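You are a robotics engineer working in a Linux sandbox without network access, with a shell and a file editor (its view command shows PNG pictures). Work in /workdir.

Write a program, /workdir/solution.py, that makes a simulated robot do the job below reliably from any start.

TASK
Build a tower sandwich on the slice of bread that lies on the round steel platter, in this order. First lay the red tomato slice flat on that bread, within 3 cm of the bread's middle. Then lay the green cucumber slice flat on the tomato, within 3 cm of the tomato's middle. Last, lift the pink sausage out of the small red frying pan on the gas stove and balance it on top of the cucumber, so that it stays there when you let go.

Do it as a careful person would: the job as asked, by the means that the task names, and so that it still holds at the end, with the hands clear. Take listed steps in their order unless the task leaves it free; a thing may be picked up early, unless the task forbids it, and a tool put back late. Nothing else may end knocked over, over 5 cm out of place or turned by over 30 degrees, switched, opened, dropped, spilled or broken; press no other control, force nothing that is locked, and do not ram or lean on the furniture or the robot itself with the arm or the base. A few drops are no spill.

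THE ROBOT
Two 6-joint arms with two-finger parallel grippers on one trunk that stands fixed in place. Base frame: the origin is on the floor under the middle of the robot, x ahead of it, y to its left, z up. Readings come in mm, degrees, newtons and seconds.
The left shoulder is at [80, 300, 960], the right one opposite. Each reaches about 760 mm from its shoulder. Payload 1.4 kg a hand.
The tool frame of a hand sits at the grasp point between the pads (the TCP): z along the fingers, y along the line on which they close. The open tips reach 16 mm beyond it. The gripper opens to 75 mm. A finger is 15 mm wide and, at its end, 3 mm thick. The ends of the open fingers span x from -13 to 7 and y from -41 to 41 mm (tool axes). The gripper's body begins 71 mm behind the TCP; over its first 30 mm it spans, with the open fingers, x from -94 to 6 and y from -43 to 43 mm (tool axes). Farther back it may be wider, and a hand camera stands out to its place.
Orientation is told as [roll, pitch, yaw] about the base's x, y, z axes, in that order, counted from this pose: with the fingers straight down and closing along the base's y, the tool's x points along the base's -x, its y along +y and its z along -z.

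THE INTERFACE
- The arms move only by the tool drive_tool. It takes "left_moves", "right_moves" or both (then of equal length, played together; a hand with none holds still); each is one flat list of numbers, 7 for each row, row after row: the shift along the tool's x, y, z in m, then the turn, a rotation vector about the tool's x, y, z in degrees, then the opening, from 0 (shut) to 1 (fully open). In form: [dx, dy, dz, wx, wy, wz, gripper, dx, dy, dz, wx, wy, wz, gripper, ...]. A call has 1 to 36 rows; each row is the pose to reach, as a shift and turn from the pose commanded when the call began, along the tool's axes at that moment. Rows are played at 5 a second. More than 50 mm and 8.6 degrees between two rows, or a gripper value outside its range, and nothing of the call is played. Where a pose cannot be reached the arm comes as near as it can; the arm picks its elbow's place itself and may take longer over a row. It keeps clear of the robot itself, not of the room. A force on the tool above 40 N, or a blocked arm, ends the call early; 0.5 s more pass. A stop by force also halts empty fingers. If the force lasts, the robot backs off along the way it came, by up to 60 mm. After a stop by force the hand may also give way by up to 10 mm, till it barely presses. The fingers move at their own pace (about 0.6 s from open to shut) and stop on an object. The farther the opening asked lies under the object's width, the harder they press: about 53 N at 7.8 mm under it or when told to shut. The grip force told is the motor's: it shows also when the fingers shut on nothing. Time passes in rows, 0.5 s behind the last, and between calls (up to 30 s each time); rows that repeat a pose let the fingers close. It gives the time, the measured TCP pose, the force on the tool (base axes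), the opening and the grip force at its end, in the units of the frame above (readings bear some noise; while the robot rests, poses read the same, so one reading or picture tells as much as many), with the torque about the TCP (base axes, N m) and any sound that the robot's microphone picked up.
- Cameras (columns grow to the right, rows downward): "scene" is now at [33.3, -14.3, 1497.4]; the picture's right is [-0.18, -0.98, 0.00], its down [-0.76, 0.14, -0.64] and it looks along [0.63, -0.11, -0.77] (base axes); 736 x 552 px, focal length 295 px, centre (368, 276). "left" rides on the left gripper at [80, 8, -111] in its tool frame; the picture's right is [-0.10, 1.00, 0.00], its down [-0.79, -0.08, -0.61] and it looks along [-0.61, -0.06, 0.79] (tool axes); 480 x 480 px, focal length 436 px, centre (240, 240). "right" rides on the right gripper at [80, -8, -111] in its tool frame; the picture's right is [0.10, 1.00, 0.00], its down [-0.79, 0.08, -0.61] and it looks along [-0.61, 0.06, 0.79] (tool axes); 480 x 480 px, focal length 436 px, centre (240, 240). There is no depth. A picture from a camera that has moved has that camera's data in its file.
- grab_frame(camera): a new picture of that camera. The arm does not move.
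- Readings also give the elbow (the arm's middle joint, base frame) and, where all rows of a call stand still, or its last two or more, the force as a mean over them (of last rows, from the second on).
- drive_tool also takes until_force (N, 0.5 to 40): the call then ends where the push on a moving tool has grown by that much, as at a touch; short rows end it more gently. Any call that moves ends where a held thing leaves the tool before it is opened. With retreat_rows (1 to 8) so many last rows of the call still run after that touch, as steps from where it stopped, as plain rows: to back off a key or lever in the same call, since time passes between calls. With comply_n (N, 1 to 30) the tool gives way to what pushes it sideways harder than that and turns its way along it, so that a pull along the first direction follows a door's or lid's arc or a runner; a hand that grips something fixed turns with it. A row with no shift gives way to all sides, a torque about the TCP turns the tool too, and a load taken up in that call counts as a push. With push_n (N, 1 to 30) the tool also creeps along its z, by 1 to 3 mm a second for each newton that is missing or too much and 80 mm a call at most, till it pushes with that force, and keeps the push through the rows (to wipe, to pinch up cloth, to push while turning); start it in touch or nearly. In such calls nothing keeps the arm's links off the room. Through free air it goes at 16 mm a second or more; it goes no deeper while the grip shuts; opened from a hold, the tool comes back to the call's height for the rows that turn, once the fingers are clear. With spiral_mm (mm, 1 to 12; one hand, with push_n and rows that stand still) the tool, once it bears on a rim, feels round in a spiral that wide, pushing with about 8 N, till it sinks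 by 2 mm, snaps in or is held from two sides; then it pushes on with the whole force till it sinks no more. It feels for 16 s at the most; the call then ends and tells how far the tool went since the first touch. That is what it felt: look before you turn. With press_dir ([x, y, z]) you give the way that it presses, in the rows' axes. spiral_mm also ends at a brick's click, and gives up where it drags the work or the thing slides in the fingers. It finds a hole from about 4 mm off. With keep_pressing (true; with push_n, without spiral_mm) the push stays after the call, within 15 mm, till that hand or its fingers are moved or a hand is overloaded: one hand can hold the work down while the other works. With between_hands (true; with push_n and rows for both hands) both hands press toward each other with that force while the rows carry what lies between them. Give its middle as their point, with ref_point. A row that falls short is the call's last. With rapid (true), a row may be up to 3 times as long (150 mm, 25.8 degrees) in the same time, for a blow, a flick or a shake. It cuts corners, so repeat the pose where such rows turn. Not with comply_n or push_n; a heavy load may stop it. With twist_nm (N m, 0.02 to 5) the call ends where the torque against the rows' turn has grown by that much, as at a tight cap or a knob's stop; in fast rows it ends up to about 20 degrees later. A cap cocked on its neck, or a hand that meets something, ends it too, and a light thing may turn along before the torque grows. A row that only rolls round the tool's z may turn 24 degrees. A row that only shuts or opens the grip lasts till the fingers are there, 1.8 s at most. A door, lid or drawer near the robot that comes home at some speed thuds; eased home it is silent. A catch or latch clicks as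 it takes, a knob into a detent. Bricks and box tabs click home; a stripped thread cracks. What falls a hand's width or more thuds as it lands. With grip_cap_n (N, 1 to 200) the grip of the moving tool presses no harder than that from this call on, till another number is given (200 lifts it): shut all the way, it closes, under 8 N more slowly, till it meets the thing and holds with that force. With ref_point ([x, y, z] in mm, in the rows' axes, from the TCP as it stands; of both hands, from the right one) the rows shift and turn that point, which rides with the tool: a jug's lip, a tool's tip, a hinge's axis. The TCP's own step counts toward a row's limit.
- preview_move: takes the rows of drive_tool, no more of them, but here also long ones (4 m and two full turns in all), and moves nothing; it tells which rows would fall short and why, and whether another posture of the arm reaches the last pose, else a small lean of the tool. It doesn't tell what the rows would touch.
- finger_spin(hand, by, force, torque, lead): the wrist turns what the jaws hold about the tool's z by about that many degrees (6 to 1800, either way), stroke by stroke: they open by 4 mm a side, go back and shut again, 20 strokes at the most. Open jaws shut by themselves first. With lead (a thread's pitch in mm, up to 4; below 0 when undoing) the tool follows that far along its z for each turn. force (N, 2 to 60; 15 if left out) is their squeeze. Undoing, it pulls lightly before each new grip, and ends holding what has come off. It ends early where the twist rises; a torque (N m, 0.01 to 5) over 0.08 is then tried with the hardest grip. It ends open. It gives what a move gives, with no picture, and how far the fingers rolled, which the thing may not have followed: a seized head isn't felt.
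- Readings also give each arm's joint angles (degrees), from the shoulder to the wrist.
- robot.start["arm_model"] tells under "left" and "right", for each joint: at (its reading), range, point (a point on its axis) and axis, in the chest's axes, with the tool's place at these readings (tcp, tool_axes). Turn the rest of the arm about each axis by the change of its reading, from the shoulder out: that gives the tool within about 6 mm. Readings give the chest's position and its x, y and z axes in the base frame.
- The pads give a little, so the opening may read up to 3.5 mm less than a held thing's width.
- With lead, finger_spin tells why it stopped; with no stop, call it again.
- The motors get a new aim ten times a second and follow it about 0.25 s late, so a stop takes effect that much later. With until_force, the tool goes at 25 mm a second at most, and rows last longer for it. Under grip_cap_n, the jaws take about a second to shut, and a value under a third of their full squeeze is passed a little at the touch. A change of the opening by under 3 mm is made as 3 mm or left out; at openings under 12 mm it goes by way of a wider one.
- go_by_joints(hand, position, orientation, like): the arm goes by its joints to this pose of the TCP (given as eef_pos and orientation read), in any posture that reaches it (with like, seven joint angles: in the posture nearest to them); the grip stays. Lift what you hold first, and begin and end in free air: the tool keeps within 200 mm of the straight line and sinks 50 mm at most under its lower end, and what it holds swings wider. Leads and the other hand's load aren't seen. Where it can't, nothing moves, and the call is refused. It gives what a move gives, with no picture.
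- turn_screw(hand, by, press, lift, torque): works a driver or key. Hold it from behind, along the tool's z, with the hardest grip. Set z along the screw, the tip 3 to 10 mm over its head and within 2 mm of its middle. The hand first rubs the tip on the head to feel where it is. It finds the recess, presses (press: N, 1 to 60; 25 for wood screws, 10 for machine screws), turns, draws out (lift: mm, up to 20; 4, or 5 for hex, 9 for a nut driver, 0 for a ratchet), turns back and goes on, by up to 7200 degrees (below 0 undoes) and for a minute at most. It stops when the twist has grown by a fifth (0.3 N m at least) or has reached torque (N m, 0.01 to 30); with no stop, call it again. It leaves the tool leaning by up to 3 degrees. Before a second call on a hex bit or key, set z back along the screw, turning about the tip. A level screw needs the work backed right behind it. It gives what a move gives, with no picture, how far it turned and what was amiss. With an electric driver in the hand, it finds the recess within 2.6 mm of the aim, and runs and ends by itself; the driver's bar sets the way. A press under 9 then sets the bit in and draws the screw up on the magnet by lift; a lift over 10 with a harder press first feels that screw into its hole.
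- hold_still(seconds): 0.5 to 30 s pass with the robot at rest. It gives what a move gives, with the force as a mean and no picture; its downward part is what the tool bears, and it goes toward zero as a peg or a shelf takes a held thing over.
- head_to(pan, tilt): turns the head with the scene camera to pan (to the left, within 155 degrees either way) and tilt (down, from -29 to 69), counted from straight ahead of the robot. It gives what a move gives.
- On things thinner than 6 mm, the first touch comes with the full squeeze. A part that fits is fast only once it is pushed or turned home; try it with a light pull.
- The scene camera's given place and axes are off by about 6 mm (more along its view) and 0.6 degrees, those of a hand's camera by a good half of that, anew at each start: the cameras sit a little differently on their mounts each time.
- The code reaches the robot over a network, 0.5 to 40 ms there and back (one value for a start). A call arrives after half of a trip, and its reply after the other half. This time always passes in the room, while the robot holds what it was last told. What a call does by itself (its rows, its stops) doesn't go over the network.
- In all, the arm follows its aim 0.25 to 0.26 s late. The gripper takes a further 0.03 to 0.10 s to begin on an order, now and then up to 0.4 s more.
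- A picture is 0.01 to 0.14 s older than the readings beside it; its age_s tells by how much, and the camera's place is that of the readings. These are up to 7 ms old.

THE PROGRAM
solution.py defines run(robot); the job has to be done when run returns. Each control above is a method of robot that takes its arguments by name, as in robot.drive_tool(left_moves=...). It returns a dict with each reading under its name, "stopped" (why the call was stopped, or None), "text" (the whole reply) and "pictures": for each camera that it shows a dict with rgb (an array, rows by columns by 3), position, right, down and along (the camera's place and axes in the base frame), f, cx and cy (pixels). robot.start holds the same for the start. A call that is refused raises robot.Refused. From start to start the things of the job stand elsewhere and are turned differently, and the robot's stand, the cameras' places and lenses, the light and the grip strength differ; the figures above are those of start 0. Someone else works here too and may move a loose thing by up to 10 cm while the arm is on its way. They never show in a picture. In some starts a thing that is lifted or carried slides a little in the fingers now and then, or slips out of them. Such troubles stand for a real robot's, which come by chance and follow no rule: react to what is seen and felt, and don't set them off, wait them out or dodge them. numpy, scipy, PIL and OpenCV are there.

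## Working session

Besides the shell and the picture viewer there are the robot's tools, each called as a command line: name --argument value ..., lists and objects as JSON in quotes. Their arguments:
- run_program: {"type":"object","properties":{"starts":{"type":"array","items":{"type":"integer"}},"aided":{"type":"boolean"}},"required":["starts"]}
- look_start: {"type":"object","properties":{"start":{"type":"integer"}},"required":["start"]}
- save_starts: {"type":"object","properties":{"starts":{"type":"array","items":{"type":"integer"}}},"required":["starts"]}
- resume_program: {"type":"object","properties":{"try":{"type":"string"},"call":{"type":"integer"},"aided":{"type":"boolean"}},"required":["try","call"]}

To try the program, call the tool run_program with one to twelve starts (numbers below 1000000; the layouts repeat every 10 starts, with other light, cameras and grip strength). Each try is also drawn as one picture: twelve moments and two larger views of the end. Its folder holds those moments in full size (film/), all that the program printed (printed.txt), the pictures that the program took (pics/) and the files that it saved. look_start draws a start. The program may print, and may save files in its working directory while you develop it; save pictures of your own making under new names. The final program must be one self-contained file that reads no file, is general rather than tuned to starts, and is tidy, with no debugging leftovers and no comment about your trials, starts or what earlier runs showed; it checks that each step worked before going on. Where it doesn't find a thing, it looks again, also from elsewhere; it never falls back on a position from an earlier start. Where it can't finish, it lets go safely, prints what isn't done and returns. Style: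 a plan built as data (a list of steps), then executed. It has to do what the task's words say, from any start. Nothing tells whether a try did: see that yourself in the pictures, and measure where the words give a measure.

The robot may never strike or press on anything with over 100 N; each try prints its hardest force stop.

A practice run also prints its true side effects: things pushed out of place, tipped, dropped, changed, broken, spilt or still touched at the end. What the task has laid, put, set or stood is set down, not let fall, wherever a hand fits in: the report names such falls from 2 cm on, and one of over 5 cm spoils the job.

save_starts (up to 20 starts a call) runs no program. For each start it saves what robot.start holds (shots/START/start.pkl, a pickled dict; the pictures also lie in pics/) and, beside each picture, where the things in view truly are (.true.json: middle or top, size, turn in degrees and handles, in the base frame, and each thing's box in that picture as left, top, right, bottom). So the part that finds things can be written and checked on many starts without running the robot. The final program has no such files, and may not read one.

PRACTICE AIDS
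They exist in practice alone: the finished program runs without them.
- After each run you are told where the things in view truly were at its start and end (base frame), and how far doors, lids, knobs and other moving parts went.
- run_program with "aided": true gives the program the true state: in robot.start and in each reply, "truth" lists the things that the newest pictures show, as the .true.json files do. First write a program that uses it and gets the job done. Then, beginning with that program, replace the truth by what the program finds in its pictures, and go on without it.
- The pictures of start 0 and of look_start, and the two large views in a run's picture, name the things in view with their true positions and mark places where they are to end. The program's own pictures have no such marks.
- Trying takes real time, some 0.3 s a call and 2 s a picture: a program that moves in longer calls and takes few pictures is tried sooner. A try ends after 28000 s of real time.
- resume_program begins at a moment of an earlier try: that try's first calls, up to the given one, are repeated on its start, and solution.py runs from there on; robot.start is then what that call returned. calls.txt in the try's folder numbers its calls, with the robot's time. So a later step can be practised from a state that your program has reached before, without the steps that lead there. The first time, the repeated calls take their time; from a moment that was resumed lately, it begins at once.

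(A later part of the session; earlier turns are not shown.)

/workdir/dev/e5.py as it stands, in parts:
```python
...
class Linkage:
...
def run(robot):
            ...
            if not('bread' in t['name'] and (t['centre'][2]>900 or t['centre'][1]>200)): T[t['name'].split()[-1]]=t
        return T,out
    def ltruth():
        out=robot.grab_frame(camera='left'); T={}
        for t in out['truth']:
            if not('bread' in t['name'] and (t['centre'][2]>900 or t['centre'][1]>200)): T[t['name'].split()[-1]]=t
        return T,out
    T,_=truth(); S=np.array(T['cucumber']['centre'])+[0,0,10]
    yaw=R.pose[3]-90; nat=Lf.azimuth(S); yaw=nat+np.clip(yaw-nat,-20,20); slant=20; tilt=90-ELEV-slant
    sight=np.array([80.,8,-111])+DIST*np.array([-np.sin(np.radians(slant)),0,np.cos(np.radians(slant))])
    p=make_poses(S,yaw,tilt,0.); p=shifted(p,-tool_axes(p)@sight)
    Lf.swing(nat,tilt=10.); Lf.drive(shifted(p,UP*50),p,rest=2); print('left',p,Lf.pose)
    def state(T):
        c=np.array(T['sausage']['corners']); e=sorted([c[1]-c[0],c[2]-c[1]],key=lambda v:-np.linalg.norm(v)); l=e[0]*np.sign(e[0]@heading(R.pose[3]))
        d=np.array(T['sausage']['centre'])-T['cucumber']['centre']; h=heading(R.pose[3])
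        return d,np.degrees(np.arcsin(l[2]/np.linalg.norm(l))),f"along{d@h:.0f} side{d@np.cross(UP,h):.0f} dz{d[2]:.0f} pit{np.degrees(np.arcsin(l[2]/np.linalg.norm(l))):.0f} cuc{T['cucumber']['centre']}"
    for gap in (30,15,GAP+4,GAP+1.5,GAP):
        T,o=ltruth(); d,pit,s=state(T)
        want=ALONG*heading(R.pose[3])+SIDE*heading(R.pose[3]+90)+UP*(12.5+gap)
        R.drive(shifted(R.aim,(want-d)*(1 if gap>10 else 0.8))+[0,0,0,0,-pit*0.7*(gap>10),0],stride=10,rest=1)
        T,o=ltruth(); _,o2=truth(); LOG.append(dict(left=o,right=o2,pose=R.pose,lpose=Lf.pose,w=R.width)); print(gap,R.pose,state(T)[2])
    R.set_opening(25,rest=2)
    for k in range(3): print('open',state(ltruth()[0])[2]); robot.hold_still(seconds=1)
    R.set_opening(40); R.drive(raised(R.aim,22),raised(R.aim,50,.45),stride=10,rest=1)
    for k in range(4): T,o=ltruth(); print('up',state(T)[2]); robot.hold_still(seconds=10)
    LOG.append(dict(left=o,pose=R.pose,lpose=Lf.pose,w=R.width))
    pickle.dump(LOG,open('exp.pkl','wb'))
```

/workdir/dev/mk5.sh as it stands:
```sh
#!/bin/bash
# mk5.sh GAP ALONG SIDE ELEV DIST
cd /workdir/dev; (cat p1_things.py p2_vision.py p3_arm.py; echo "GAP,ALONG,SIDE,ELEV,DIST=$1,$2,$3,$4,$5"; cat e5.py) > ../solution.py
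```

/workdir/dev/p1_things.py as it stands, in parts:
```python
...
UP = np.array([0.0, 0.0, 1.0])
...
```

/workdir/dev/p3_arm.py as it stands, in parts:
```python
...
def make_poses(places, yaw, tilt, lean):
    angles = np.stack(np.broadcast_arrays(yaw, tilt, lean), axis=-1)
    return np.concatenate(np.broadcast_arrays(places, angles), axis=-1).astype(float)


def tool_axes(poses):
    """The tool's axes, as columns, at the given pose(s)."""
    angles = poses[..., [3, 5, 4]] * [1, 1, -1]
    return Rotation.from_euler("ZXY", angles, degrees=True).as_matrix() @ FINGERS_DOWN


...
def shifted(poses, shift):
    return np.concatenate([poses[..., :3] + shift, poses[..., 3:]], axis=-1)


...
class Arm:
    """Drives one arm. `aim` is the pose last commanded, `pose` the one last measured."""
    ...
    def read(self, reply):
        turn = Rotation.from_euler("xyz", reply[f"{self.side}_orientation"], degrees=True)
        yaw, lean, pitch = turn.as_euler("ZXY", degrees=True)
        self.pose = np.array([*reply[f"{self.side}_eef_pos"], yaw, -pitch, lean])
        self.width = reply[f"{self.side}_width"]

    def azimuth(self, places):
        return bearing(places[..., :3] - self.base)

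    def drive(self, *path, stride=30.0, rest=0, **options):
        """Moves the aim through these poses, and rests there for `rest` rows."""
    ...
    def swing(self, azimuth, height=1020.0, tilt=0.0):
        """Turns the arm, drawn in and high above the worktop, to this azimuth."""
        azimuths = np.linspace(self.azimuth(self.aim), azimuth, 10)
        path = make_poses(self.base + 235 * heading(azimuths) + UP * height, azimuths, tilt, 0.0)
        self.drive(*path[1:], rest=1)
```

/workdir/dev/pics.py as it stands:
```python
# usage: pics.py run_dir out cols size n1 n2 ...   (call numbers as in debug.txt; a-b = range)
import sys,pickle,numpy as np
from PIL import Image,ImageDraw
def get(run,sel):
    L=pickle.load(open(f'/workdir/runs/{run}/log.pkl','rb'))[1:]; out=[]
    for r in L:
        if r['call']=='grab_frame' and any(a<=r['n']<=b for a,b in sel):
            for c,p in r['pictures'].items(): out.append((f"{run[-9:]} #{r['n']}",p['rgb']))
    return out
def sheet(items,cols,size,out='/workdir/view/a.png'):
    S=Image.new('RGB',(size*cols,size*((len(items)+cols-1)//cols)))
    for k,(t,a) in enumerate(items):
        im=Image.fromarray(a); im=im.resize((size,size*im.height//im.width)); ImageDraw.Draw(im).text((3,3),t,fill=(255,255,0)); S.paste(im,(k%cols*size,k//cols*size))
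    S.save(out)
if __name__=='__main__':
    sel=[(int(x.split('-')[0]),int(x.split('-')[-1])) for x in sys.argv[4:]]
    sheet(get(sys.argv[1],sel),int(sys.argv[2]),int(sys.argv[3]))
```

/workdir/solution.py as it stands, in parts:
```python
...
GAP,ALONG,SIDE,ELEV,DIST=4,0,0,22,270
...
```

resume_program --try "009_start8" --call 109 --aided true

```text
start 8: the program ran to its end; ended at 214 s after 40 calls; force stops 0; side effects: cucumber broken; picture: runs/010_start8/film.png
truly, at the start (base frame, mm): slice of tomato middle [224.0, -364.0, 804.0], turned 73.0 degrees; slice of bread middle [318.0, 23.0, 824.0]; slice of cucumber middle [270.0, -170.0, 817.0], turned 180.0 degrees; steel platter middle [318.0, 25.0, 825.0], turned 180.0 degrees; chopping board middle [313.0, -38.0, 807.0], turned 180.0 degrees; drip tray middle [479.0, 96.0, 915.0], turned 180.0 degrees; right press dial middle [461.0, -65.0, 864.0], turned to 0.0 degrees (shut 0.0, open 240.0); left press dial middle [461.0, 200.0, 864.0], turned to 0.0 degrees (shut 0.0, open 240.0); red frying pan middle [501.0, -270.0, 920.0], turned 174.0 degrees; cartridge lever middle [455.0, -457.0, 828.0], slid to 30.0 (shut 0.0, open 30.0); gas stove middle [601.0, -379.0, 844.0], turned 180.0 degrees; right press lid middle [670.0, -28.0, 1058.0], turned to 20.5 degrees (shut 0.0, open 42.0); stove knob middle [454.0, -525.0, 846.0], turned to 0.0 degrees (shut 0.0, open 150.0); left press lid middle [667.0, 216.0, 1051.0], turned to 17.5 degrees (shut 0.0, open 42.0)
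truly, at the end (base frame, mm): slice of tomato middle [315.0, 29.0, 834.0], turned 118.0 degrees; slice of bread middle [318.0, 24.0, 824.0]; slice of cucumber middle [315.0, 32.0, 841.0], turned -160.0 degrees; sausage middle [314.0, 33.0, 855.0]; steel platter middle [318.0, 25.0, 825.0], turned 180.0 degrees; chopping board middle [313.0, -38.0, 807.0], turned 180.0 degrees; right press dial middle [461.0, -65.0, 864.0], turned to 0.0 degrees (shut 0.0, open 240.0); drip tray middle [479.0, 96.0, 915.0], turned 180.0 degrees; left press dial middle [461.0, 200.0, 864.0], turned to 0.0 degrees (shut 0.0, open 240.0); slice of bread middle [568.0, 163.0, 1004.0]; slice of bread middle [569.0, 164.0, 991.0]; slice of bread middle [569.0, 163.0, 979.0]; slice of bread middle [570.0, 163.0, 966.0]; left press lid middle [667.0, 216.0, 1051.0], turned to 17.5 degrees (shut 0.0, open 42.0); red frying pan middle [501.0, -270.0, 920.0], turned 174.0 degrees; right press lid middle [670.0, -28.0, 1058.0], turned to 20.5 degrees (shut 0.0, open 42.0)
truly, parts that move: right press dial turns from 0 (shut) to 240 (open) degrees: 0 at the start, 0 to 0 on the way, 0 at the end; left press dial turns from 0 (shut) to 240 (open) degrees: 0 at the start, 0 to 0 on the way, 0 at the end; cartridge lever slides from 0 (shut) to 30 (open) mm: 30 at the start, 30 to 30 on the way, 30 at the end; right press lid turns from 0 (shut) to 42 (open) degrees: 20.5 at the start, 20.5 to 20.5 on the way, 20.5 at the end; stove knob turns from 0 (shut) to 150 (open) degrees: 0 at the start, 0 to 0 on the way, 0 at the end; left press lid turns from 0 (shut) to 42 (open) degrees: 17.5 at the start, 17.5 to 17.5 on the way, 17.5 at the end; right counter drawer slides from 0 (shut) to 380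 (open) mm: 0 at the start, 0 to 0 on the way, 0 at the end; cartridge cover turns from 0 (shut) to 92 (open) degrees: -0 at the start, -0 to -0 on the way, -0 at the end
left [216.5  90.6 938.3 -34.8  48.    0. ] [ 284.9  190.3 1019.4  -27.5   10.3   -0.3]
30 [301.6  41.  901.5  55.   30.2  -0.1] along-1 side2 dz36 pit-2 cuc[315.0, 32.0, 842.0]
15 [303.1  41.6 895.1  54.9  31.4  -0.1] along0 side1 dz30 pit-1 cuc[315.0, 32.0, 842.0]
8 [304.4  41.9 891.8  54.7  32.1  -0.1] along2 side0 dz27 pit0 cuc[315.0, 32.0, 842.0]
5.5 [304.   40.5 886.3  54.7  32.3  -0.1] along1 side1 dz22 pit0 cuc[315.0, 32.0, 842.0]
4 [304.3  39.7 882.8  54.7  32.5  -0.1] along1 side-1 dz18 pit0 cuc[315.0, 32.0, 842.0]
open along-1 side1 dz14 pit0 cuc[315.0, 32.0, 841.0]
open along0 side1 dz14 pit0 cuc[315.0, 32.0, 841.0]
open along0 side1 dz14 pit0 cuc[315.0, 32.0, 841.0]
up along0 side1 dz14 pit0 cuc[315.0, 32.0, 841.0]
up along0 side1 dz14 pit0 cuc[315.0, 32.0, 841.0]
up along0 side1 dz14 pit0 cuc[315.0, 32.0, 841.0]
up along0 side1 dz14 pit0 cuc[315.0, 32.0, 841.0]
```

```bash
cd /workdir/dev; cat ../runs/010_start8/calls.txt | sed -n '108,118p'; python3 - <<'E'
import pickle,numpy as np
from PIL import Image
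L=pickle.load(open('/workdir/runs/010_start8/exp.pkl','rb'))
print(L[0]['left'].keys()); print(L[0]['left'].get('text'))
Image.fromarray(np.hstack([L[0]['left']['pictures']['left']['rgb'],L[4]['left']['pictures']['left']['rgb'],L[4]['right']['pictures']['right']['rgb']])).save('/workdir/view/a.png')
L=pickle.load(open('/workdir/runs/009_start8/log.pkl','rb'))
print(L[1]['text'][:1500])
print({k:v for k,v in L[0]['arm_model']['left'].items() if k in('range','point','tcp')})
E
```

```text
108 151.2 s grab_frame
109 153.4 s drive_tool
110 153.4 s grab_frame
111 157.2 s drive_tool
112 157.9 s drive_tool
113 157.9 s grab_frame
114 159.0 s drive_tool
115 159.0 s grab_frame
116 159.1 s grab_frame
117 159.1 s grab_frame
118 160.0 s drive_tool
dict_keys(['stopped', 'text', 'taken', 'truth', 'pictures'])
taken
t: 5.0
left_eef_pos: [148.4, 517.9, 1020.8]
left_orientation: [0.2, -0.1, 68.1]
left_ft_force: [0.4, -0.2, 0.4]
left_torque: [-0.01, 0.0, 0.01]
left_width: 75.1
left_gripper_force: 0.1
left_joint angles: [-67.8, 2.0, 0.0, 93.2, 84.6, 90.2, 0.3]
left_elbow: [71.1, 327.1, 1223.9]
right_eef_pos: [280.9, -180.3, 1014.1]
right_orientation: [0.5, -0.3, 0.0]
right_ft_force: [-0.4, 0.6, -0.2]
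right_torque: [0.01, 0.0, -0.02]
right_width: 75.1
right_gripper_force: 0.0
right_joint angles: [24.1, 4.0, 0.0, 92.6, 82.9, 89.6, 24.1]
right_elbow: [95.1, -284.1, 1223.2]
left joints allow a turn about the tool's z of: [120.0, -120.0]
chest position: [0.1, -0.1, 960.0]
chest axes: [[1.0, 0.0, 0.0], [0.0, 1.0, 0.0], [0.0, 0.0, 1.0]]
head pan, tilt: [2.6, 58.8]
{'range': [[-148.0, 173.0], [-88.0, 118.0], [0.0, 0.0], [2.0, 175.0], [-88.0, 88.0], [2.0, 178.0], [-118.0, 118.0]], 'point': [[60.0, 300.0, -40.9], [73.8, 285.6, 0.0], [73.8, 285.6, 0.0], [142.4, 214.2, 244.8], [313.5, 36.1, 295.6], [341.2, 7.3, 221.8], [314.2, 35.7, 186.3]], 'tcp': [271.2, 35.8, 54.9]}
```

View /workdir/runs/010_start8/film.png

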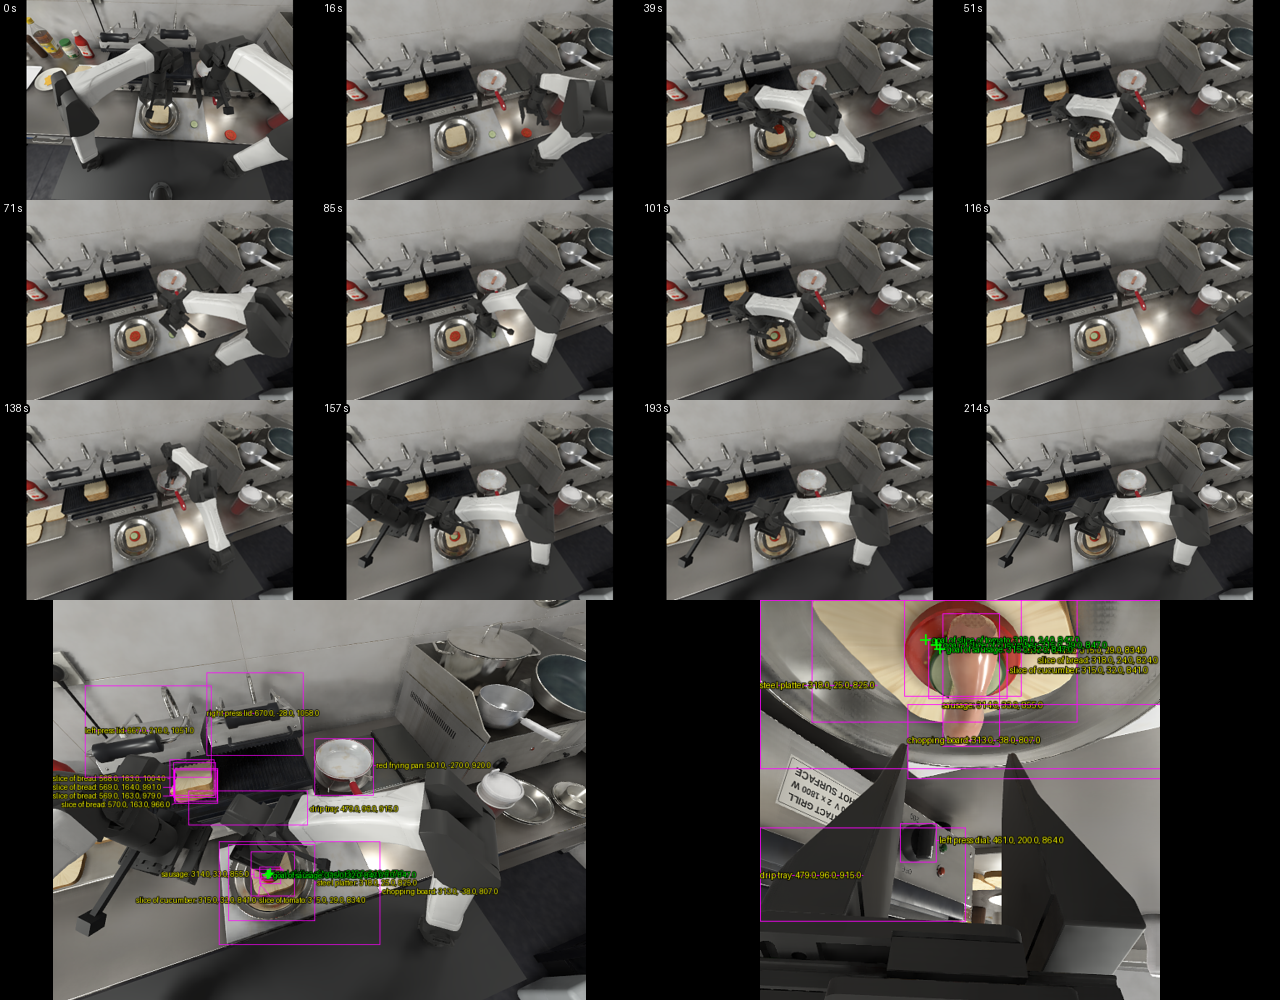

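View /workdir/view/a.png

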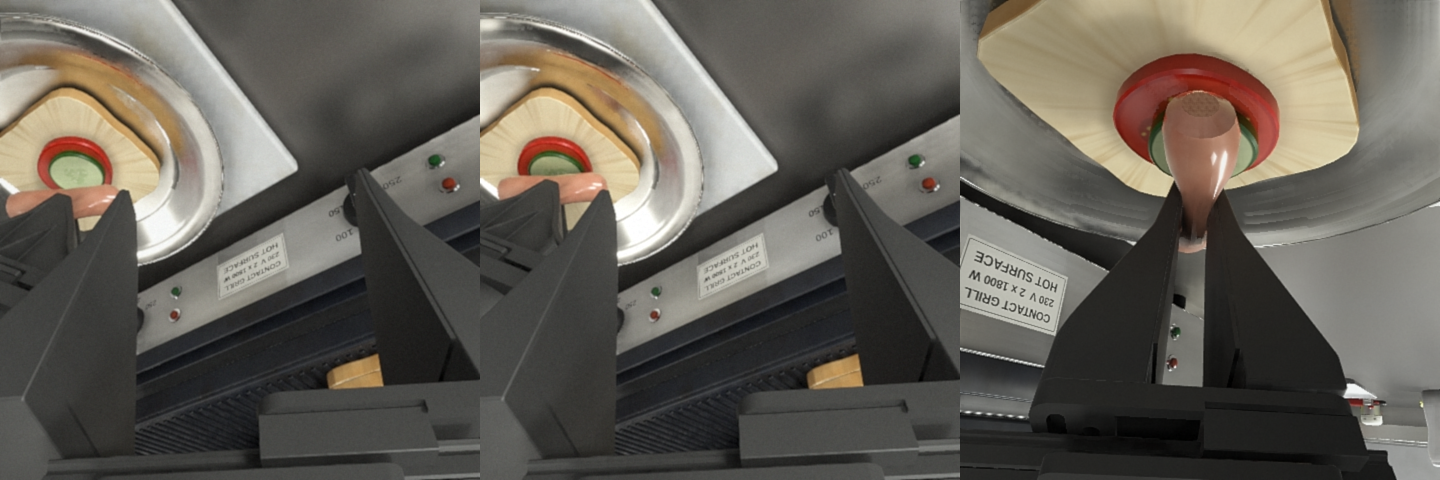

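```bash
cd /workdir/dev; cat > e6.py <<'E'
import re
np.set_printoptions(suppress=True, precision=0, linewidth=200)
class Linkage:
    def __init__(s,start,side): s.base=np.array([60.,300. if side=='left' else -300.,0])
def run(robot):
    R,Lf=Arm(robot,'right'),Arm(robot,'left'); R.opening=0
    S=np.array([315,32,852.])
    R.drive(np.array([304.3,39.7,886,54.7,32.5,0]),stride=10)
    Lf.swing(10.,tilt=20.)
    def preview(*path):
        axes=tool_axes(Lf.aim); b=np.array(path)
        rows=np.c_[(b[:,:3]-Lf.aim[:3])@axes/1000,Rotation.from_matrix(axes.T@tool_axes(b)).as_rotvec(degrees=True),np.ones(len(b))]
        return robot.preview_move(left_moves=rows.ravel().tolist())
    seen=set(); f=open('prev.txt','w')
    for yaw in (-35,-50,-65,-80,-95):
        line=f'yaw{yaw}: '
        for el in (20,32,44):
            line+=f' el{el}:'
            for D in (260,290,320,350,380):
                slant=15; tilt=90-el-slant
                sight=np.array([80.,8,-111])+D*np.array([-np.sin(np.radians(slant)),0,np.cos(np.radians(slant))])
                p=make_poses(S,yaw,tilt,0.); p=shifted(p,-tool_axes(p)@sight)
                o=preview(p); print(yaw,el,D,p,{k:v for k,v in o.items()},file=f)
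                line+='.' if 'short' not in o['text'] else 'x'
        print(line)
E
(cat p1_things.py p2_vision.py p3_arm.py e6.py) > ../solution.py
```

```text
(no output)
```

resume_program --try "009_start8" --call 109 --aided true

```text
start 8: the program ran to its end; ended at 158 s after 77 calls; force stops 0; side effects: cucumber broken; sausage is still touched; picture: runs/011_start8/film.png
truly, at the start (base frame, mm): slice of tomato middle [224.0, -364.0, 804.0], turned 73.0 degrees; slice of bread middle [318.0, 23.0, 824.0]; slice of cucumber middle [270.0, -170.0, 817.0], turned 180.0 degrees; steel platter middle [318.0, 25.0, 825.0], turned 180.0 degrees; chopping board middle [313.0, -38.0, 807.0], turned 180.0 degrees; drip tray middle [479.0, 96.0, 915.0], turned 180.0 degrees; right press dial middle [461.0, -65.0, 864.0], turned to 0.0 degrees (shut 0.0, open 240.0); left press dial middle [461.0, 200.0, 864.0], turned to 0.0 degrees (shut 0.0, open 240.0); red frying pan middle [501.0, -270.0, 920.0], turned 174.0 degrees; cartridge lever middle [455.0, -457.0, 828.0], slid to 30.0 (shut 0.0, open 30.0); gas stove middle [601.0, -379.0, 844.0], turned 180.0 degrees; right press lid middle [670.0, -28.0, 1058.0], turned to 20.5 degrees (shut 0.0, open 42.0); stove knob middle [454.0, -525.0, 846.0], turned to 0.0 degrees (shut 0.0, open 150.0); left press lid middle [667.0, 216.0, 1051.0], turned to 17.5 degrees (shut 0.0, open 42.0)
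truly, at the end (base frame, mm): slice of tomato middle [315.0, 29.0, 835.0], turned 118.0 degrees; slice of bread middle [318.0, 24.0, 824.0]; slice of cucumber middle [315.0, 32.0, 842.0], turned -160.0 degrees; sausage middle [314.0, 32.0, 859.0]; steel platter middle [318.0, 25.0, 825.0], turned 180.0 degrees; chopping board middle [313.0, -38.0, 807.0], turned 180.0 degrees; drip tray middle [479.0, 96.0, 915.0], turned 180.0 degrees; left press dial middle [461.0, 200.0, 864.0], turned to 0.0 degrees (shut 0.0, open 240.0); slice of bread middle [570.0, 163.0, 966.0]; slice of bread middle [569.0, 163.0, 979.0]; slice of bread middle [569.0, 164.0, 991.0]; slice of bread middle [568.0, 163.0, 1004.0]; slice of bread middle [512.0, 587.0, 810.0]; red frying pan middle [501.0, -270.0, 920.0], turned 174.0 degrees; left press lid middle [667.0, 216.0, 1051.0], turned to 17.5 degrees (shut 0.0, open 42.0); bread tray middle [570.0, 530.0, 807.0], turned 180.0 degrees
truly, parts that move: right press dial turns from 0 (shut) to 240 (open) degrees: 0 at the start, 0 to 0 on the way, 0 at the end; left press dial turns from 0 (shut) to 240 (open) degrees: 0 at the start, 0 to 0 on the way, 0 at the end; cartridge lever slides from 0 (shut) to 30 (open) mm: 30 at the start, 30 to 30 on the way, 30 at the end; right press lid turns from 0 (shut) to 42 (open) degrees: 20.5 at the start, 20.5 to 20.5 on the way, 20.5 at the end; stove knob turns from 0 (shut) to 150 (open) degrees: 0 at the start, 0 to 0 on the way, 0 at the end; left press lid turns from 0 (shut) to 42 (open) degrees: 17.5 at the start, 17.5 to 17.5 on the way, 17.5 at the end; right counter drawer slides from 0 (shut) to 380 (open) mm: 0 at the start, 0 to 0 on the way, 0 at the end
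yaw-35:  el20:.xxxx el32:..... el44:xxx..
yaw-50:  el20:.xxxx el32:..... el44:xx...
yaw-65:  el20:..... el32:..... el44:xx...
yaw-80:  el20:..... el32:..... el44:xx...
yaw-95:  el20:....x el32:..... el44:xx...
```

```bash
cd /workdir/runs; d=$(ls -d 011*); head -3 $d/prev.txt | cut -c1-700; cut -c1-260 $d/prev.txt | sed 's/.*text.: //; s/[0-9.]\+/N/g' | sort | uniq -c | sort -rn | head
```

```text
-35 20 260 [222.  87. 943. -35.  55.   0.] {'stopped': None, 'text': 'every row is in reach', 'every row is in reach': '', 'truth': [{'name': 'slice of tomato', 'centre': [315.0, 29.0, 835.0], 'size': [58.0, 58.0, 8.0], 'yaw': 118.0, 'tilt': 0, 'foot_top_z': [831.0, 839.0]}, {'name': 'slice of bread', 'centre': [318.0, 24.0, 824.0], 'corners': [[269.0, -24.0, 827.0], [366.0, -25.0, 827.0], [364.0, 70.0, 824.0], [273.0, 71.0, 825.0]], 'top_z': 830.0}, {'name': 'slice of cucumber', 'centre': [315.0, 32.0, 842.0], 'size': [42.0, 42.0, 6.0], 'yaw': -160.0, 'tilt': 0, 'foot_top_z': [839.0, 845.0]}, {'name': 'sausage', 'centre': [314.0, 32.0, 859.0], 'corners': [[300.0, -3.0, 861.0], [342.0, 58.0,
-35 20 290 [199. 103. 953. -35.  55.   0.] {'stopped': None, 'text': "left hand would fall short: row 1 (row 1: the arm would meet the robot's body; short by 83.0 mm and 18.0 degrees; another posture of the arm reaches the last pose)", 'left hand would fall short': "row 1 (row 1: the arm would meet the robot's body; short by 83.0 mm and 18.0 degrees; another posture of the arm reaches the last pose)", 'truth': [{'name': 'slice of tomato', 'centre': [315.0, 29.0, 835.0], 'size': [58.0, 58.0, 8.0], 'yaw': 118.0, 'tilt': 0, 'foot_top_z': [831.0, 839.0]}, {'name': 'slice of bread', 'centre': [318.0, 24.0, 824.0], 'corners': [[269.0, -24.0, 827.0], [366.0, -25.0, 827.0], [364.0, 70.0, 824.0],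 [27
-35 20 320 [176. 119. 963. -35.  55.   0.] {'stopped': None, 'text': "left hand would fall short: row 1 (row 1: the arm would meet the robot's body; short by 99.0 mm and 22.0 degrees; another posture of the arm reaches the last pose)", 'left hand would fall short': "row 1 (row 1: the arm would meet the robot's body; short by 99.0 mm and 22.0 degrees; another posture of the arm reaches the last pose)", 'truth': [{'name': 'slice of tomato', 'centre': [315.0, 29.0, 835.0], 'size': [58.0, 58.0, 8.0], 'yaw': 118.0, 'tilt': 0, 'foot_top_z': [831.0, 839.0]}, {'name': 'slice of bread', 'centre': [318.0, 24.0, 824.0], 'corners': [[269.0, -24.0, 827.0], [366.0, -25.0, 827.0], [364.0, 70.0, 824.0], [27
     31 'every row is in reach', 'every row is in reach': '', 'truth': [{'name': 'slice of tomato', 'centre': [N, N, N], 'size': [N, N, N], 'yaw': N, 'tilt': N, 'foot_top_z': [
     24 'every row is in reach', 'every row is in reach': '', 'truth': [{'name': 'slice of tomato', 'centre': [N, N, N], 'size': [N, N, N], 'yaw': N, 'tilt': N, 'foot_top
      5 'left hand would fall short: row N (row N: the arm would meet the other arm; short by N mm and N degrees; no clear posture reaches the last pose from here; it does with the tool tu
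      4 'left hand would fall short: row N (row N: the arm would meet the other arm; short by N mm and N degrees; no clear posture reaches the last pose from here; it does with the tool turned 
      3 "left hand would fall short: row N (row N: the arm would meet the robot's body; short by N mm and N degrees; no clear posture reaches the last pose from here; it does with the tool turn
      3 "left hand would fall short: row N (row N: the arm would meet the robot's body; short by N mm and N degrees; another posture of the arm reaches the last pose)", 'left hand would fall sh
      2 "left hand would fall short: row N (row N: the arm would meet the robot's body; short by N mm and N degrees; no clear posture reaches the last pose from here; it does with the tool tur
      1 'left hand would fall short: row N (row N: the arm would meet the other arm; short by N mm and N degrees; no clear posture reaches the last pose from here; it does with the tool turned
      1 'left hand would fall short: row N (row N: the arm would meet the other arm; short by N mm and N degrees; no clear posture reaches the last pose from here; it does with the tool t
      1 'left hand would fall short: row N (row N: joint N at its end (N is at the shoulder); short by N mm and N degrees; no clear posture reaches the last pose from here; it does with the tool 
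```

```bash
cd /workdir/dev; grep "^  #1\(1[89]\|2[0-6]\|3[89]\|4[0-9]\) " ../runs/009_start7/debug.txt | sed 's/  */ /g' | cut -c1-130; grep "^  #\(99\|10[0-8]\) " ../runs/009_start4/debug.txt | sed 's/  */ /g' | cut -c1-130; python3 - <<'E'
from pics import *
sheet(get('009_start7',[(117,124),(139,149)])+get('009_start4',[(98,109)])+get('009_start0',[(108,108)]),5,320)
E
```

```text
 #118 t190 at [ 663.6 -282.4 972.4 -36.2 51.2 0.3] lag [-0.6 -0.6 4.4] w 48.1 F [-4.8, -1.6, -1.6] 0.1
 #120 t191 at [ 676.3 -287.5 934.5 -36.7 51. 0.1] lag [-1.3 2. 6.3] w 48.1 F [-7.8, -1.2, -0.4] 0.1
 #121 t192 at [ 675.8 -289.7 928.9 -36.9 50.8 -0.1] lag [-2.1 1.3 3.7] w 48.1 F [-7.8, -1.7, -0.8] 0.0
 #122 t192 at [ 676.2 -290.1 929.1 -36.9 50.9 -0.1] lag [-2.4 1.1 6.9] w 48.1 F [-3.3, -0.2, 1.0] 0.0
 #123 t193 at [ 677.9 -290. 928.8 -36.9 51.2 0.3] lag [-1.1 1.2 9.6] w 48.1 F [-8.7, -0.5, -0.5] 0.1
 #125 t195 at [ 678. -290.2 922. -36.8 50.9 -0.2] lag [-1. 1. 2.8] w 27.0 F [0.8, 0.2, 0.2] 0.0
 #126 t196 at [ 678.3 -290.1 928. -36.8 51. 0. ] lag [-0.8 1.1 1.9] w 27.0 F [-5.0, -0.6, -2.0] 0.1
 #138 t227 at [ 663.8 -281.8 976. -35. 51.5 0.5] lag [ 1.1 -1.9 7. ] w 46.7 F [-7.2, -2.5, -2.3] 0.0
 #140 t228 at [ 675.3 -282.8 936.8 -35.3 51.2 0.3] lag [-0.1 2.8 10.8] w 46.7 F [1.5, 1.2, 3.0] 0.1
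 #141 t228 at [ 676.1 -284.6 932.8 -35.5 51.2 0.3] lag [-0.1 3.8 9.8] w 46.7 F [-0.1, 0.2, 1.5] 0.1
 #142 t229 at [ 675.9 -288. 926.4 -35.7 50.9 -0.1] lag [-0.5 2.1 6.4] w 46.7 F [-11.1, -1.0, -1.0] 0.1
 #143 t230 at [ 676.7 -288.1 924.7 -35.7 51.1 0.1] lag [-0. 1.7 7.7] w 46.7 F [5.6, 1.1, 1.6] 0.1
 #144 t231 at [ 676.3 -288.3 921.8 -35.7 51. -0.1] lag [-0.3 1.2 7.8] w 46.7 F [3.3, 0.9, 2.5] 0.1
 #145 t231 at [ 676.3 -288.4 918.5 -35.8 50.9 -0.1] lag [-0.3 0.9 7.5] w 46.7 F [1.4, 1.2, 2.3] 0.1
 #146 t232 at [ 676.4 -288.4 915.4 -35.7 50.9 -0.1] lag [-0.3 0.8 7.4] w 46.7 F [7.8, 2.1, 2.2] 0.0
 #147 t233 at [ 678. -287.3 914.4 -35.7 51.2 0.2] lag [1.3 1.7 9.4] w 46.7 F [-1.9, 0.1, 1.2] 0.2
 #148 t234 at [ 681.3 -286.9 914.5 -35.8 52. 0.8] lag [ 4.9 2.1 12.5] w 46.7 F [6.2, 1.3, 2.6] 0.1
 #99 t140 at [ 701.2 -300.8 987.5 -39.9 51.3 24. ] lag [-3. -2.1 6.3] w 47.7 F [-5.7, -0.7, -0.5] 0.1
 #101 t141 at [ 725.4 -298.8 943.4 -40.5 50.7 23.7] lag [-3.1 -0.9 2.5] w 47.7 F [-11.3, -0.4, -1.9] 0.1
 #102 t142 at [ 727.7 -298.3 943.3 -40.4 50.9 23.9] lag [-2.3 -1.5 5.4] w 47.7 F [-10.4, -1.0, -1.2] 0.1
 #103 t143 at [ 728.1 -297.3 939.3 -40.4 50.7 23.8] lag [-2.2 -1.3 4.4] w 47.7 F [-11.4, -1.7, -0.5] 0.1
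 #104 t144 at [ 730.3 -296.5 940.9 -40.4 51.2 24.4] lag [-0.6 -1.5 9. ] w 47.7 F [-11.1, -0.2, 0.4] 0.1
 #105 t144 at [ 730.2 -296.6 937.2 -40.5 51. 24.3] lag [ 0.2 -1.8 8.3] w 47.7 F [3.0, 0.6, 1.3] 0.0
 #106 t145 at [ 728. -295.4 927.2 -40.8 50.3 23.8] lag [-1.8 -1.6 1.3] w 47.7 F [8.6, -0.4, 2.6] 0.1
 #107 t146 at [ 728.5 -294.2 926.5 -40.8 50.4 23.8] lag [-2.8 -1.9 3.6] w 47.7 F [-7.8, -0.7, -0.5] 0.0
 #108 t146 at [ 729.5 -292.8 926.1 -40.7 50.6 24. ] lag [-3.3 -1.7 6.2] w 47.7 F [-8.6, -0.6, -0.9] 0.0
```

View /workdir/view/a.png

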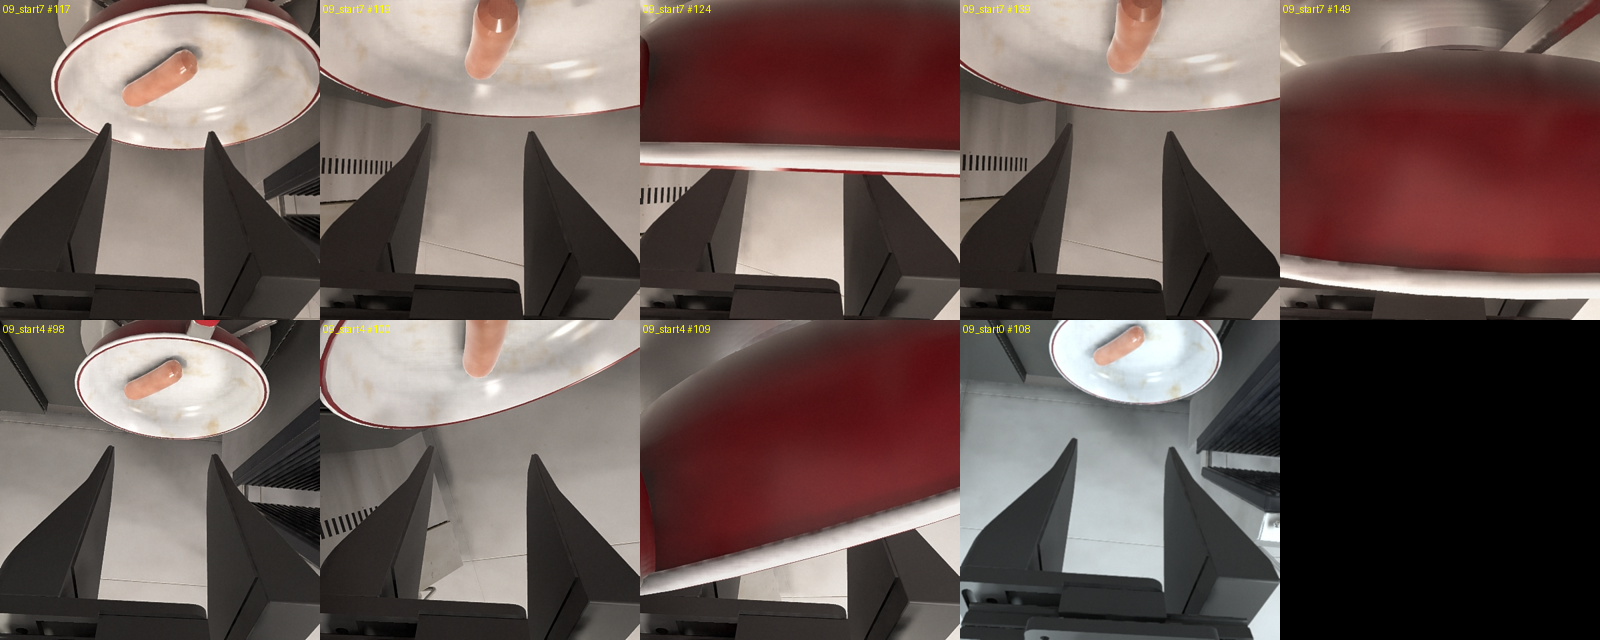

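```bash
cd /workdir/dev; cat > lag.py <<'E'
import re,glob,sys,numpy as np
rows=[]
for f in sorted(sum([glob.glob(f'/workdir/runs/{p}*/debug.txt') for p in sys.argv[1:]],[])):
    cur=[]
    for l in open(f):
        m=re.match(r'  #(\d+) t\d+ at \[(.*?)\] lag \[(.*?)\]',l)
        if m: cur.append((np.array(m[2].split(),float),np.array(m[3].split(),float)))
        elif l.startswith('DOWN'):
            seq=cur[-14:]; 
            # keep the stepping part
            k=len(seq)-1
            while k>0 and 0<(seq[k-1][0][2]-seq[k-1][1][2])-(seq[k][0][2]-seq[k][1][2])<3.3: k-=1
            seq=seq[k:]; p=seq[-1][0]; press=float(re.search(r'press (\S+)',l)[1])
            rows.append((np.hypot(p[0]-60,p[1]+300),f.split('/')[-2][-7:],press,[round(s[1][2],1) for s in seq])); cur=[]
for r in sorted(rows): print(f'{r[0]:.0f}',r[1],'T' if r[2] else '-',*r[3])
E
python3 lag.py 008 009
```

```text
176 _start8 T 2.6 1.8 2.9 2.3 2.2 2.0 2.0 1.7 4.2 6.6
246 _start8 T 3.3 2.8 4.1 3.6 3.3 3.3 3.0 4.6 7.3 10.0
274 _start2 T 3.9 2.7 3.6 2.9 3.3 3.4 3.6 6.5 9.4
275 _start2 T 3.8 2.5 4.1 3.0 3.4 3.4 4.8 7.6 10.4
336 _start7 T 5.3 4.6 5.1 5.0 4.4 4.1 4.9 5.1 7.4 10.2
355 _start2 T 5.0 4.4 4.9 4.8 5.1 4.4 5.2 4.7 7.4 10.2
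356 _start2 T 5.5 3.6 3.9 4.5 5.1 4.5 5.3 5.4 8.2 11.1
364 _start8 - 5.1 4.7 5.6 5.2 5.7 4.5 5.1 5.8 5.5
366 _start0 T 4.9 4.0 4.7 5.3 4.9 6.9 9.9
370 _start0 T 5.2 4.9 5.3 5.5 8.2 11.2
374 _start0 T 3.8 5.4 5.0 4.9 5.1 7.4 10.2
375 _start0 T 1.9 4.3 5.1 4.7 5.2 4.9 6.9 9.8
381 _start4 T 3.3 1.8 3.8 4.8 4.5 4.1 3.7 4.4 5.3 5.0 6.4 9.1 11.9
388 _start2 - 4.6 5.1 4.9 5.4 5.1 5.2 5.1 5.3
412 _start2 - 4.2 2.7 1.5 3.0 4.9 3.6 5.0 6.2 6.9
416 _start2 - 5.8 3.8 3.4 4.2 3.0 4.5 5.3 5.8
417 _start2 - 6.1 4.1 3.8 2.6 4.5 4.3 5.2 5.7
418 _start2 - 3.7 3.5 2.6 3.6 4.5 4.0 4.8 5.4
418 _start8 - 6.3 2.4 3.1 4.9 5.7 6.7 7.2 7.1
419 _start8 - 6.2 5.9 5.2 4.6 3.6 3.5 4.4 3.1
421 _start8 - 4.8 -1.0 -0.6 -0.3 0.7 1.0
422 _start2 - -2.2 -0.7 3.4 2.4 3.3 2.6 2.4 4.1 2.6
426 _start2 - 0.6 0.1 2.7 4.3 3.7 3.4 3.3 3.1
434 _start7 T 5.6 4.9 6.7 5.3 5.1 5.4 5.2 5.8 5.6 8.2 10.8
434 _start7 T 4.4 5.6 5.1 6.1 6.2 5.9 6.0 6.6 9.5 12.3
444 _start8 - 1.3 1.7 3.0 5.6 3.4 4.7 4.9 6.3 6.7
458 _start4 T 5.2 5.6 6.4 5.6 6.8 7.4 6.8 6.8 6.2 5.6 6.3 6.9 9.0 11.8
486 _start7 - 6.6 5.5 4.0 4.6 5.7 7.1 6.8 5.5
488 _start7 - 6.0 7.3 7.5 8.5 8.4 6.1 8.2 8.5
488 _start0 - 2.0 4.9 6.5 3.2 2.7 1.2
491 _start0 - 5.1 4.8 6.7 6.0 4.4 5.4 5.9
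493 _start0 - 1.4 3.3 5.0 5.3 2.4 2.8 3.4
493 _start7 - 7.5 6.7 5.1 6.5 7.0 6.5 8.2 9.9 10.9 12.1
494 _start0 - 7.8 8.2 5.7 6.1 6.6 7.0 6.9 7.2
498 _start7 - 3.6 2.3 2.6 2.4 4.6 5.5 5.7 5.0
506 _start4 - 4.7 2.1 4.7 2.2 2.3 3.9 2.6
516 _start2 T 16.1 19.0 20.9 23.4 26.2
516 _start4 - 8.2 3.9 1.6 3.4 2.9 2.8 4.7 5.4
520 _start4 - 7.1 5.3 6.2 4.9 7.0 7.4 7.0 6.3
523 _start4 - 7.5 4.9 7.4 6.9 8.2 7.1 6.8 6.5
530 _start8 T 4.4 2.4 3.5 1.1 1.8 3.3 6.3 8.8
543 _start4 T -1.8 -2.6 -2.3 -0.9 0.6 4.6
574 _start2 T 5.5 8.2 7.8 5.7 5.7 7.8 7.4 6.8 9.5 12.5
575 _start2 T 7.8 7.4 8.8 6.7 7.4 8.7 6.4 7.8 10.7 13.2
618 _start7 T 6.3 3.7 6.9 9.6
621 _start7 T 10.8 9.8 6.4 7.7 7.8 7.5 7.4 9.4 12.5
670 _start4 T 2.5 5.4 4.4 9.0 8.3 1.3 3.6 6.2
```

```bash
cd /workdir/dev; python3 - <<'E'
s=open('e5.py').read()
s=s.replace("yaw=R.pose[3]-90; nat=Lf.azimuth(S); yaw=nat+np.clip(yaw-nat,-20,20); slant=20","yaw=-65.; slant=21")
s=s.replace("Lf.swing(nat,tilt=10.); Lf.drive(shifted(p,UP*50),p,rest=2)","Lf.swing(5.,tilt=20.); Lf.drive(p,rest=2)")
s=s.replace("for gap in (30,15,GAP+4,GAP+1.5,GAP):","for gap in (40,16,GAP+4,GAP+1.5,GAP):").replace("UP*(12.5+gap)","UP*(13.5+gap)")
s=s.replace("; print(gap,R.pose,state(T)[2])","\n    print(R.pose,state(T)[2])").replace("for k in range(3): print('open'","for k in range(2): print('open'").replace("for k in range(4): T,o=ltruth(); print('up',state(T)[2]); robot.hold_still(seconds=10)","for k in range(3): T,o=ltruth(); print('up',state(T)[2]); robot.hold_still(seconds=20)")
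open('e5.py','w').write(s)
E
./mk5.sh 5 8 0 28 320; sed -n '158p' ../runs/009_start7/calls.txt; sed -n '116p' ../runs/009_start4/calls.txt
```

```text
158 253.9 s drive_tool
116 164.3 s drive_tool
```

resume_program --try "009_start7" --call 158 --aided true

```text
start 7: the program ran to its end; ended at 337 s after 36 calls; force stops 0; side effects: none; picture: runs/012_start7/film.png
truly, at the start (base frame, mm): slice of tomato middle [473.0, -439.0, 804.0], turned 19.0 degrees; slice of bread middle [418.0, 23.0, 824.0]; slice of cucumber middle [370.0, -170.0, 817.0], turned 180.0 degrees; sausage middle [688.0, -298.0, 903.0]; steel platter middle [418.0, 25.0, 825.0], turned 180.0 degrees; chopping board middle [413.0, -38.0, 807.0], turned 180.0 degrees; drip tray middle [579.0, 96.0, 915.0], turned 180.0 degrees; right press dial middle [561.0, -65.0, 864.0], turned to 0.0 degrees (shut 0.0, open 240.0); left press dial middle [561.0, 200.0, 864.0], turned to 0.0 degrees (shut 0.0, open 240.0); red frying pan middle [601.0, -270.0, 920.0], turned 174.0 degrees; slice of bread middle [668.0, 163.0, 1004.0]; cartridge lever middle [555.0, -457.0, 828.0], slid to 30.0 (shut 0.0, open 30.0)
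truly, at the end (base frame, mm): slice of tomato middle [423.0, 24.0, 834.0], turned 64.0 degrees; slice of bread middle [418.0, 23.0, 824.0]; slice of cucumber middle [428.0, 24.0, 841.0], turned -167.0 degrees; sausage middle [433.0, 27.0, 855.0]; steel platter middle [418.0, 25.0, 825.0], turned 180.0 degrees; chopping board middle [413.0, -38.0, 807.0], turned 180.0 degrees; right press dial middle [561.0, -65.0, 864.0], turned to 0.0 degrees (shut 0.0, open 240.0); drip tray middle [579.0, 96.0, 915.0], turned 180.0 degrees; left press dial middle [561.0, 200.0, 864.0], turned to 0.0 degrees (shut 0.0, open 240.0); slice of bread middle [670.0, 163.0, 966.0]; slice of bread middle [669.0, 163.0, 979.0]; slice of bread middle [668.0, 163.0, 1004.0]; slice of bread middle [669.0, 164.0, 991.0]; red frying pan middle [601.0, -270.0, 920.0], turned 174.0 degrees; right press lid middle [770.0, -28.0, 1058.0], turned to 20.5 degrees (shut 0.0, open 42.0); left press lid middle [767.0, 216.0, 1051.0], turned to 17.5 degrees (shut 0.0, open 42.0)
truly, parts that move: right press dial turns from 0 (shut) to 240 (open) degrees: 0 at the start, 0 to 0 on the way, 0 at the end; left press dial turns from 0 (shut) to 240 (open) degrees: 0 at the start, 0 to 0 on the way, 0 at the end; cartridge lever slides from 0 (shut) to 30 (open) mm: 30 at the start, 30 to 30 on the way, 30 at the end; stove knob turns from 0 (shut) to 150 (open) degrees: 0 at the start, 0 to 0 on the way, 0 at the end; griddle dial turns from 0 (shut) to 240 (open) degrees: 0 at the start, 0 to 0 on the way, 0 at the end; right press lid turns from 0 (shut) to 42 (open) degrees: 20.5 at the start, 20.5 to 20.5 on the way, 20.5 at the end; left press lid turns from 0 (shut) to 42 (open) degrees: 17.5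 at the start, 17.5 to 17.5 on the way, 17.5 at the end
left [355.6 153.  970.9 -65.   41.    0. ] [356.1 159.4 973.  -64.5  41.   -0.1]
[421.2  26.6 875.1  42.1  55.   -0.2] along8 side1 dz19 pit0 cuc[426.0, 21.0, 842.0]
open along6 side-1 dz14 pit-3 cuc[428.0, 24.0, 841.0]
open along6 side-1 dz14 pit-3 cuc[428.0, 24.0, 841.0]
up along6 side-1 dz14 pit-3 cuc[428.0, 24.0, 841.0]
up along6 side-1 dz14 pit-3 cuc[428.0, 24.0, 841.0]
up along6 side-1 dz14 pit-3 cuc[428.0, 24.0, 841.0]
```

```bash
cd /workdir/dev; ./mk5.sh 8 0 8 28 320
```

```text
(no output)
```

resume_program --try "009_start4" --call 116 --aided true

```text
start 4: the program ran to its end; ended at 248 s after 36 calls; force stops 0; side effects: cucumber broken; picture: runs/013_start4/film.png
truly, at the start (base frame, mm): slice of tomato middle [491.0, -456.0, 804.0], turned -46.0 degrees; slice of bread middle [468.0, 23.0, 824.0]; slice of cucumber middle [420.0, -170.0, 817.0], turned 180.0 degrees; steel platter middle [468.0, 25.0, 825.0], turned 180.0 degrees; chopping board middle [463.0, -38.0, 807.0], turned 180.0 degrees; right press dial middle [611.0, -65.0, 864.0], turned to 0.0 degrees (shut 0.0, open 240.0); drip tray middle [629.0, 96.0, 915.0], turned 180.0 degrees; red frying pan middle [651.0, -270.0, 920.0], turned 174.0 degrees
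truly, at the end (base frame, mm): slice of tomato middle [468.0, 23.0, 834.0], turned 13.0 degrees; slice of bread middle [468.0, 23.0, 824.0]; slice of cucumber middle [469.0, 24.0, 841.0], turned -162.0 degrees; sausage middle [469.0, 37.0, 854.0]; steel platter middle [468.0, 25.0, 825.0], turned 180.0 degrees; chopping board middle [463.0, -38.0, 807.0], turned 180.0 degrees; right press dial middle [611.0, -65.0, 864.0], turned to 0.0 degrees (shut 0.0, open 240.0); drip tray middle [629.0, 96.0, 915.0], turned 180.0 degrees; left press dial middle [611.0, 200.0, 864.0], turned to 0.0 degrees (shut 0.0, open 240.0); slice of bread middle [720.0, 163.0, 966.0]; slice of bread middle [719.0, 163.0, 979.0]; slice of bread middle [719.0, 164.0, 991.0]; slice of bread middle [718.0, 163.0, 1004.0]; red frying pan middle [651.0, -270.0, 920.0], turned 174.0 degrees; right press lid middle [820.0, -28.0, 1058.0], turned to 20.5 degrees (shut 0.0, open 42.0); left press lid middle [817.0, 216.0, 1051.0], turned to 17.5 degrees (shut 0.0, open 42.0)
truly, parts that move: right press dial turns from 0 (shut) to 240 (open) degrees: 0 at the start, 0 to 0 on the way, 0 at the end; cartridge lever slides from 0 (shut) to 30 (open) mm: 30 at the start, 30 to 30 on the way, 30 at the end; griddle dial turns from 0 (shut) to 240 (open) degrees: 0 at the start, 0 to 0 on the way, 0 at the end; right press lid turns from 0 (shut) to 42 (open) degrees: 20.5 at the start, 20.5 to 20.5 on the way, 20.5 at the end; left press lid turns from 0 (shut) to 42 (open) degrees: 17.5 at the start, 17.5 to 17.5 on the way, 17.5 at the end; left press dial turns from 0 (shut) to 240 (open) degrees: 0 at the start, 0 to 0 on the way, 0 at the end
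left [398.6 156.  970.9 -65.   41.    0. ] [394.1 159.1 968.  -64.7  40.3  -0.5]
[455.6  32.7 890.2   3.8  54.1  24.1] along1 side9 dz22 pit0 cuc[469.0, 24.0, 842.0]
open along1 side13 dz13 pit-1 cuc[469.0, 24.0, 841.0]
open along1 side13 dz13 pit0 cuc[469.0, 24.0, 841.0]
up along1 side13 dz13 pit0 cuc[469.0, 24.0, 841.0]
up along1 side13 dz13 pit0 cuc[469.0, 24.0, 841.0]
up along1 side13 dz13 pit0 cuc[469.0, 24.0, 841.0]
```

```bash
cd /workdir/dev; python3 - <<'E'
import pickle
from pics import sheet
it=[]
for r in ('012_start7','013_start4'):
    L=pickle.load(open(f'/workdir/runs/{r}/exp.pkl','rb'))
    it+=[(r,L[k]['left']['pictures']['left']['rgb'][:260,100:380]) for k in (0,1,4)]+[(r,L[0]['right']['pictures']['right']['rgb'][:260,100:380])]
sheet(it,4,380)
E
```

```text
(no output)
```

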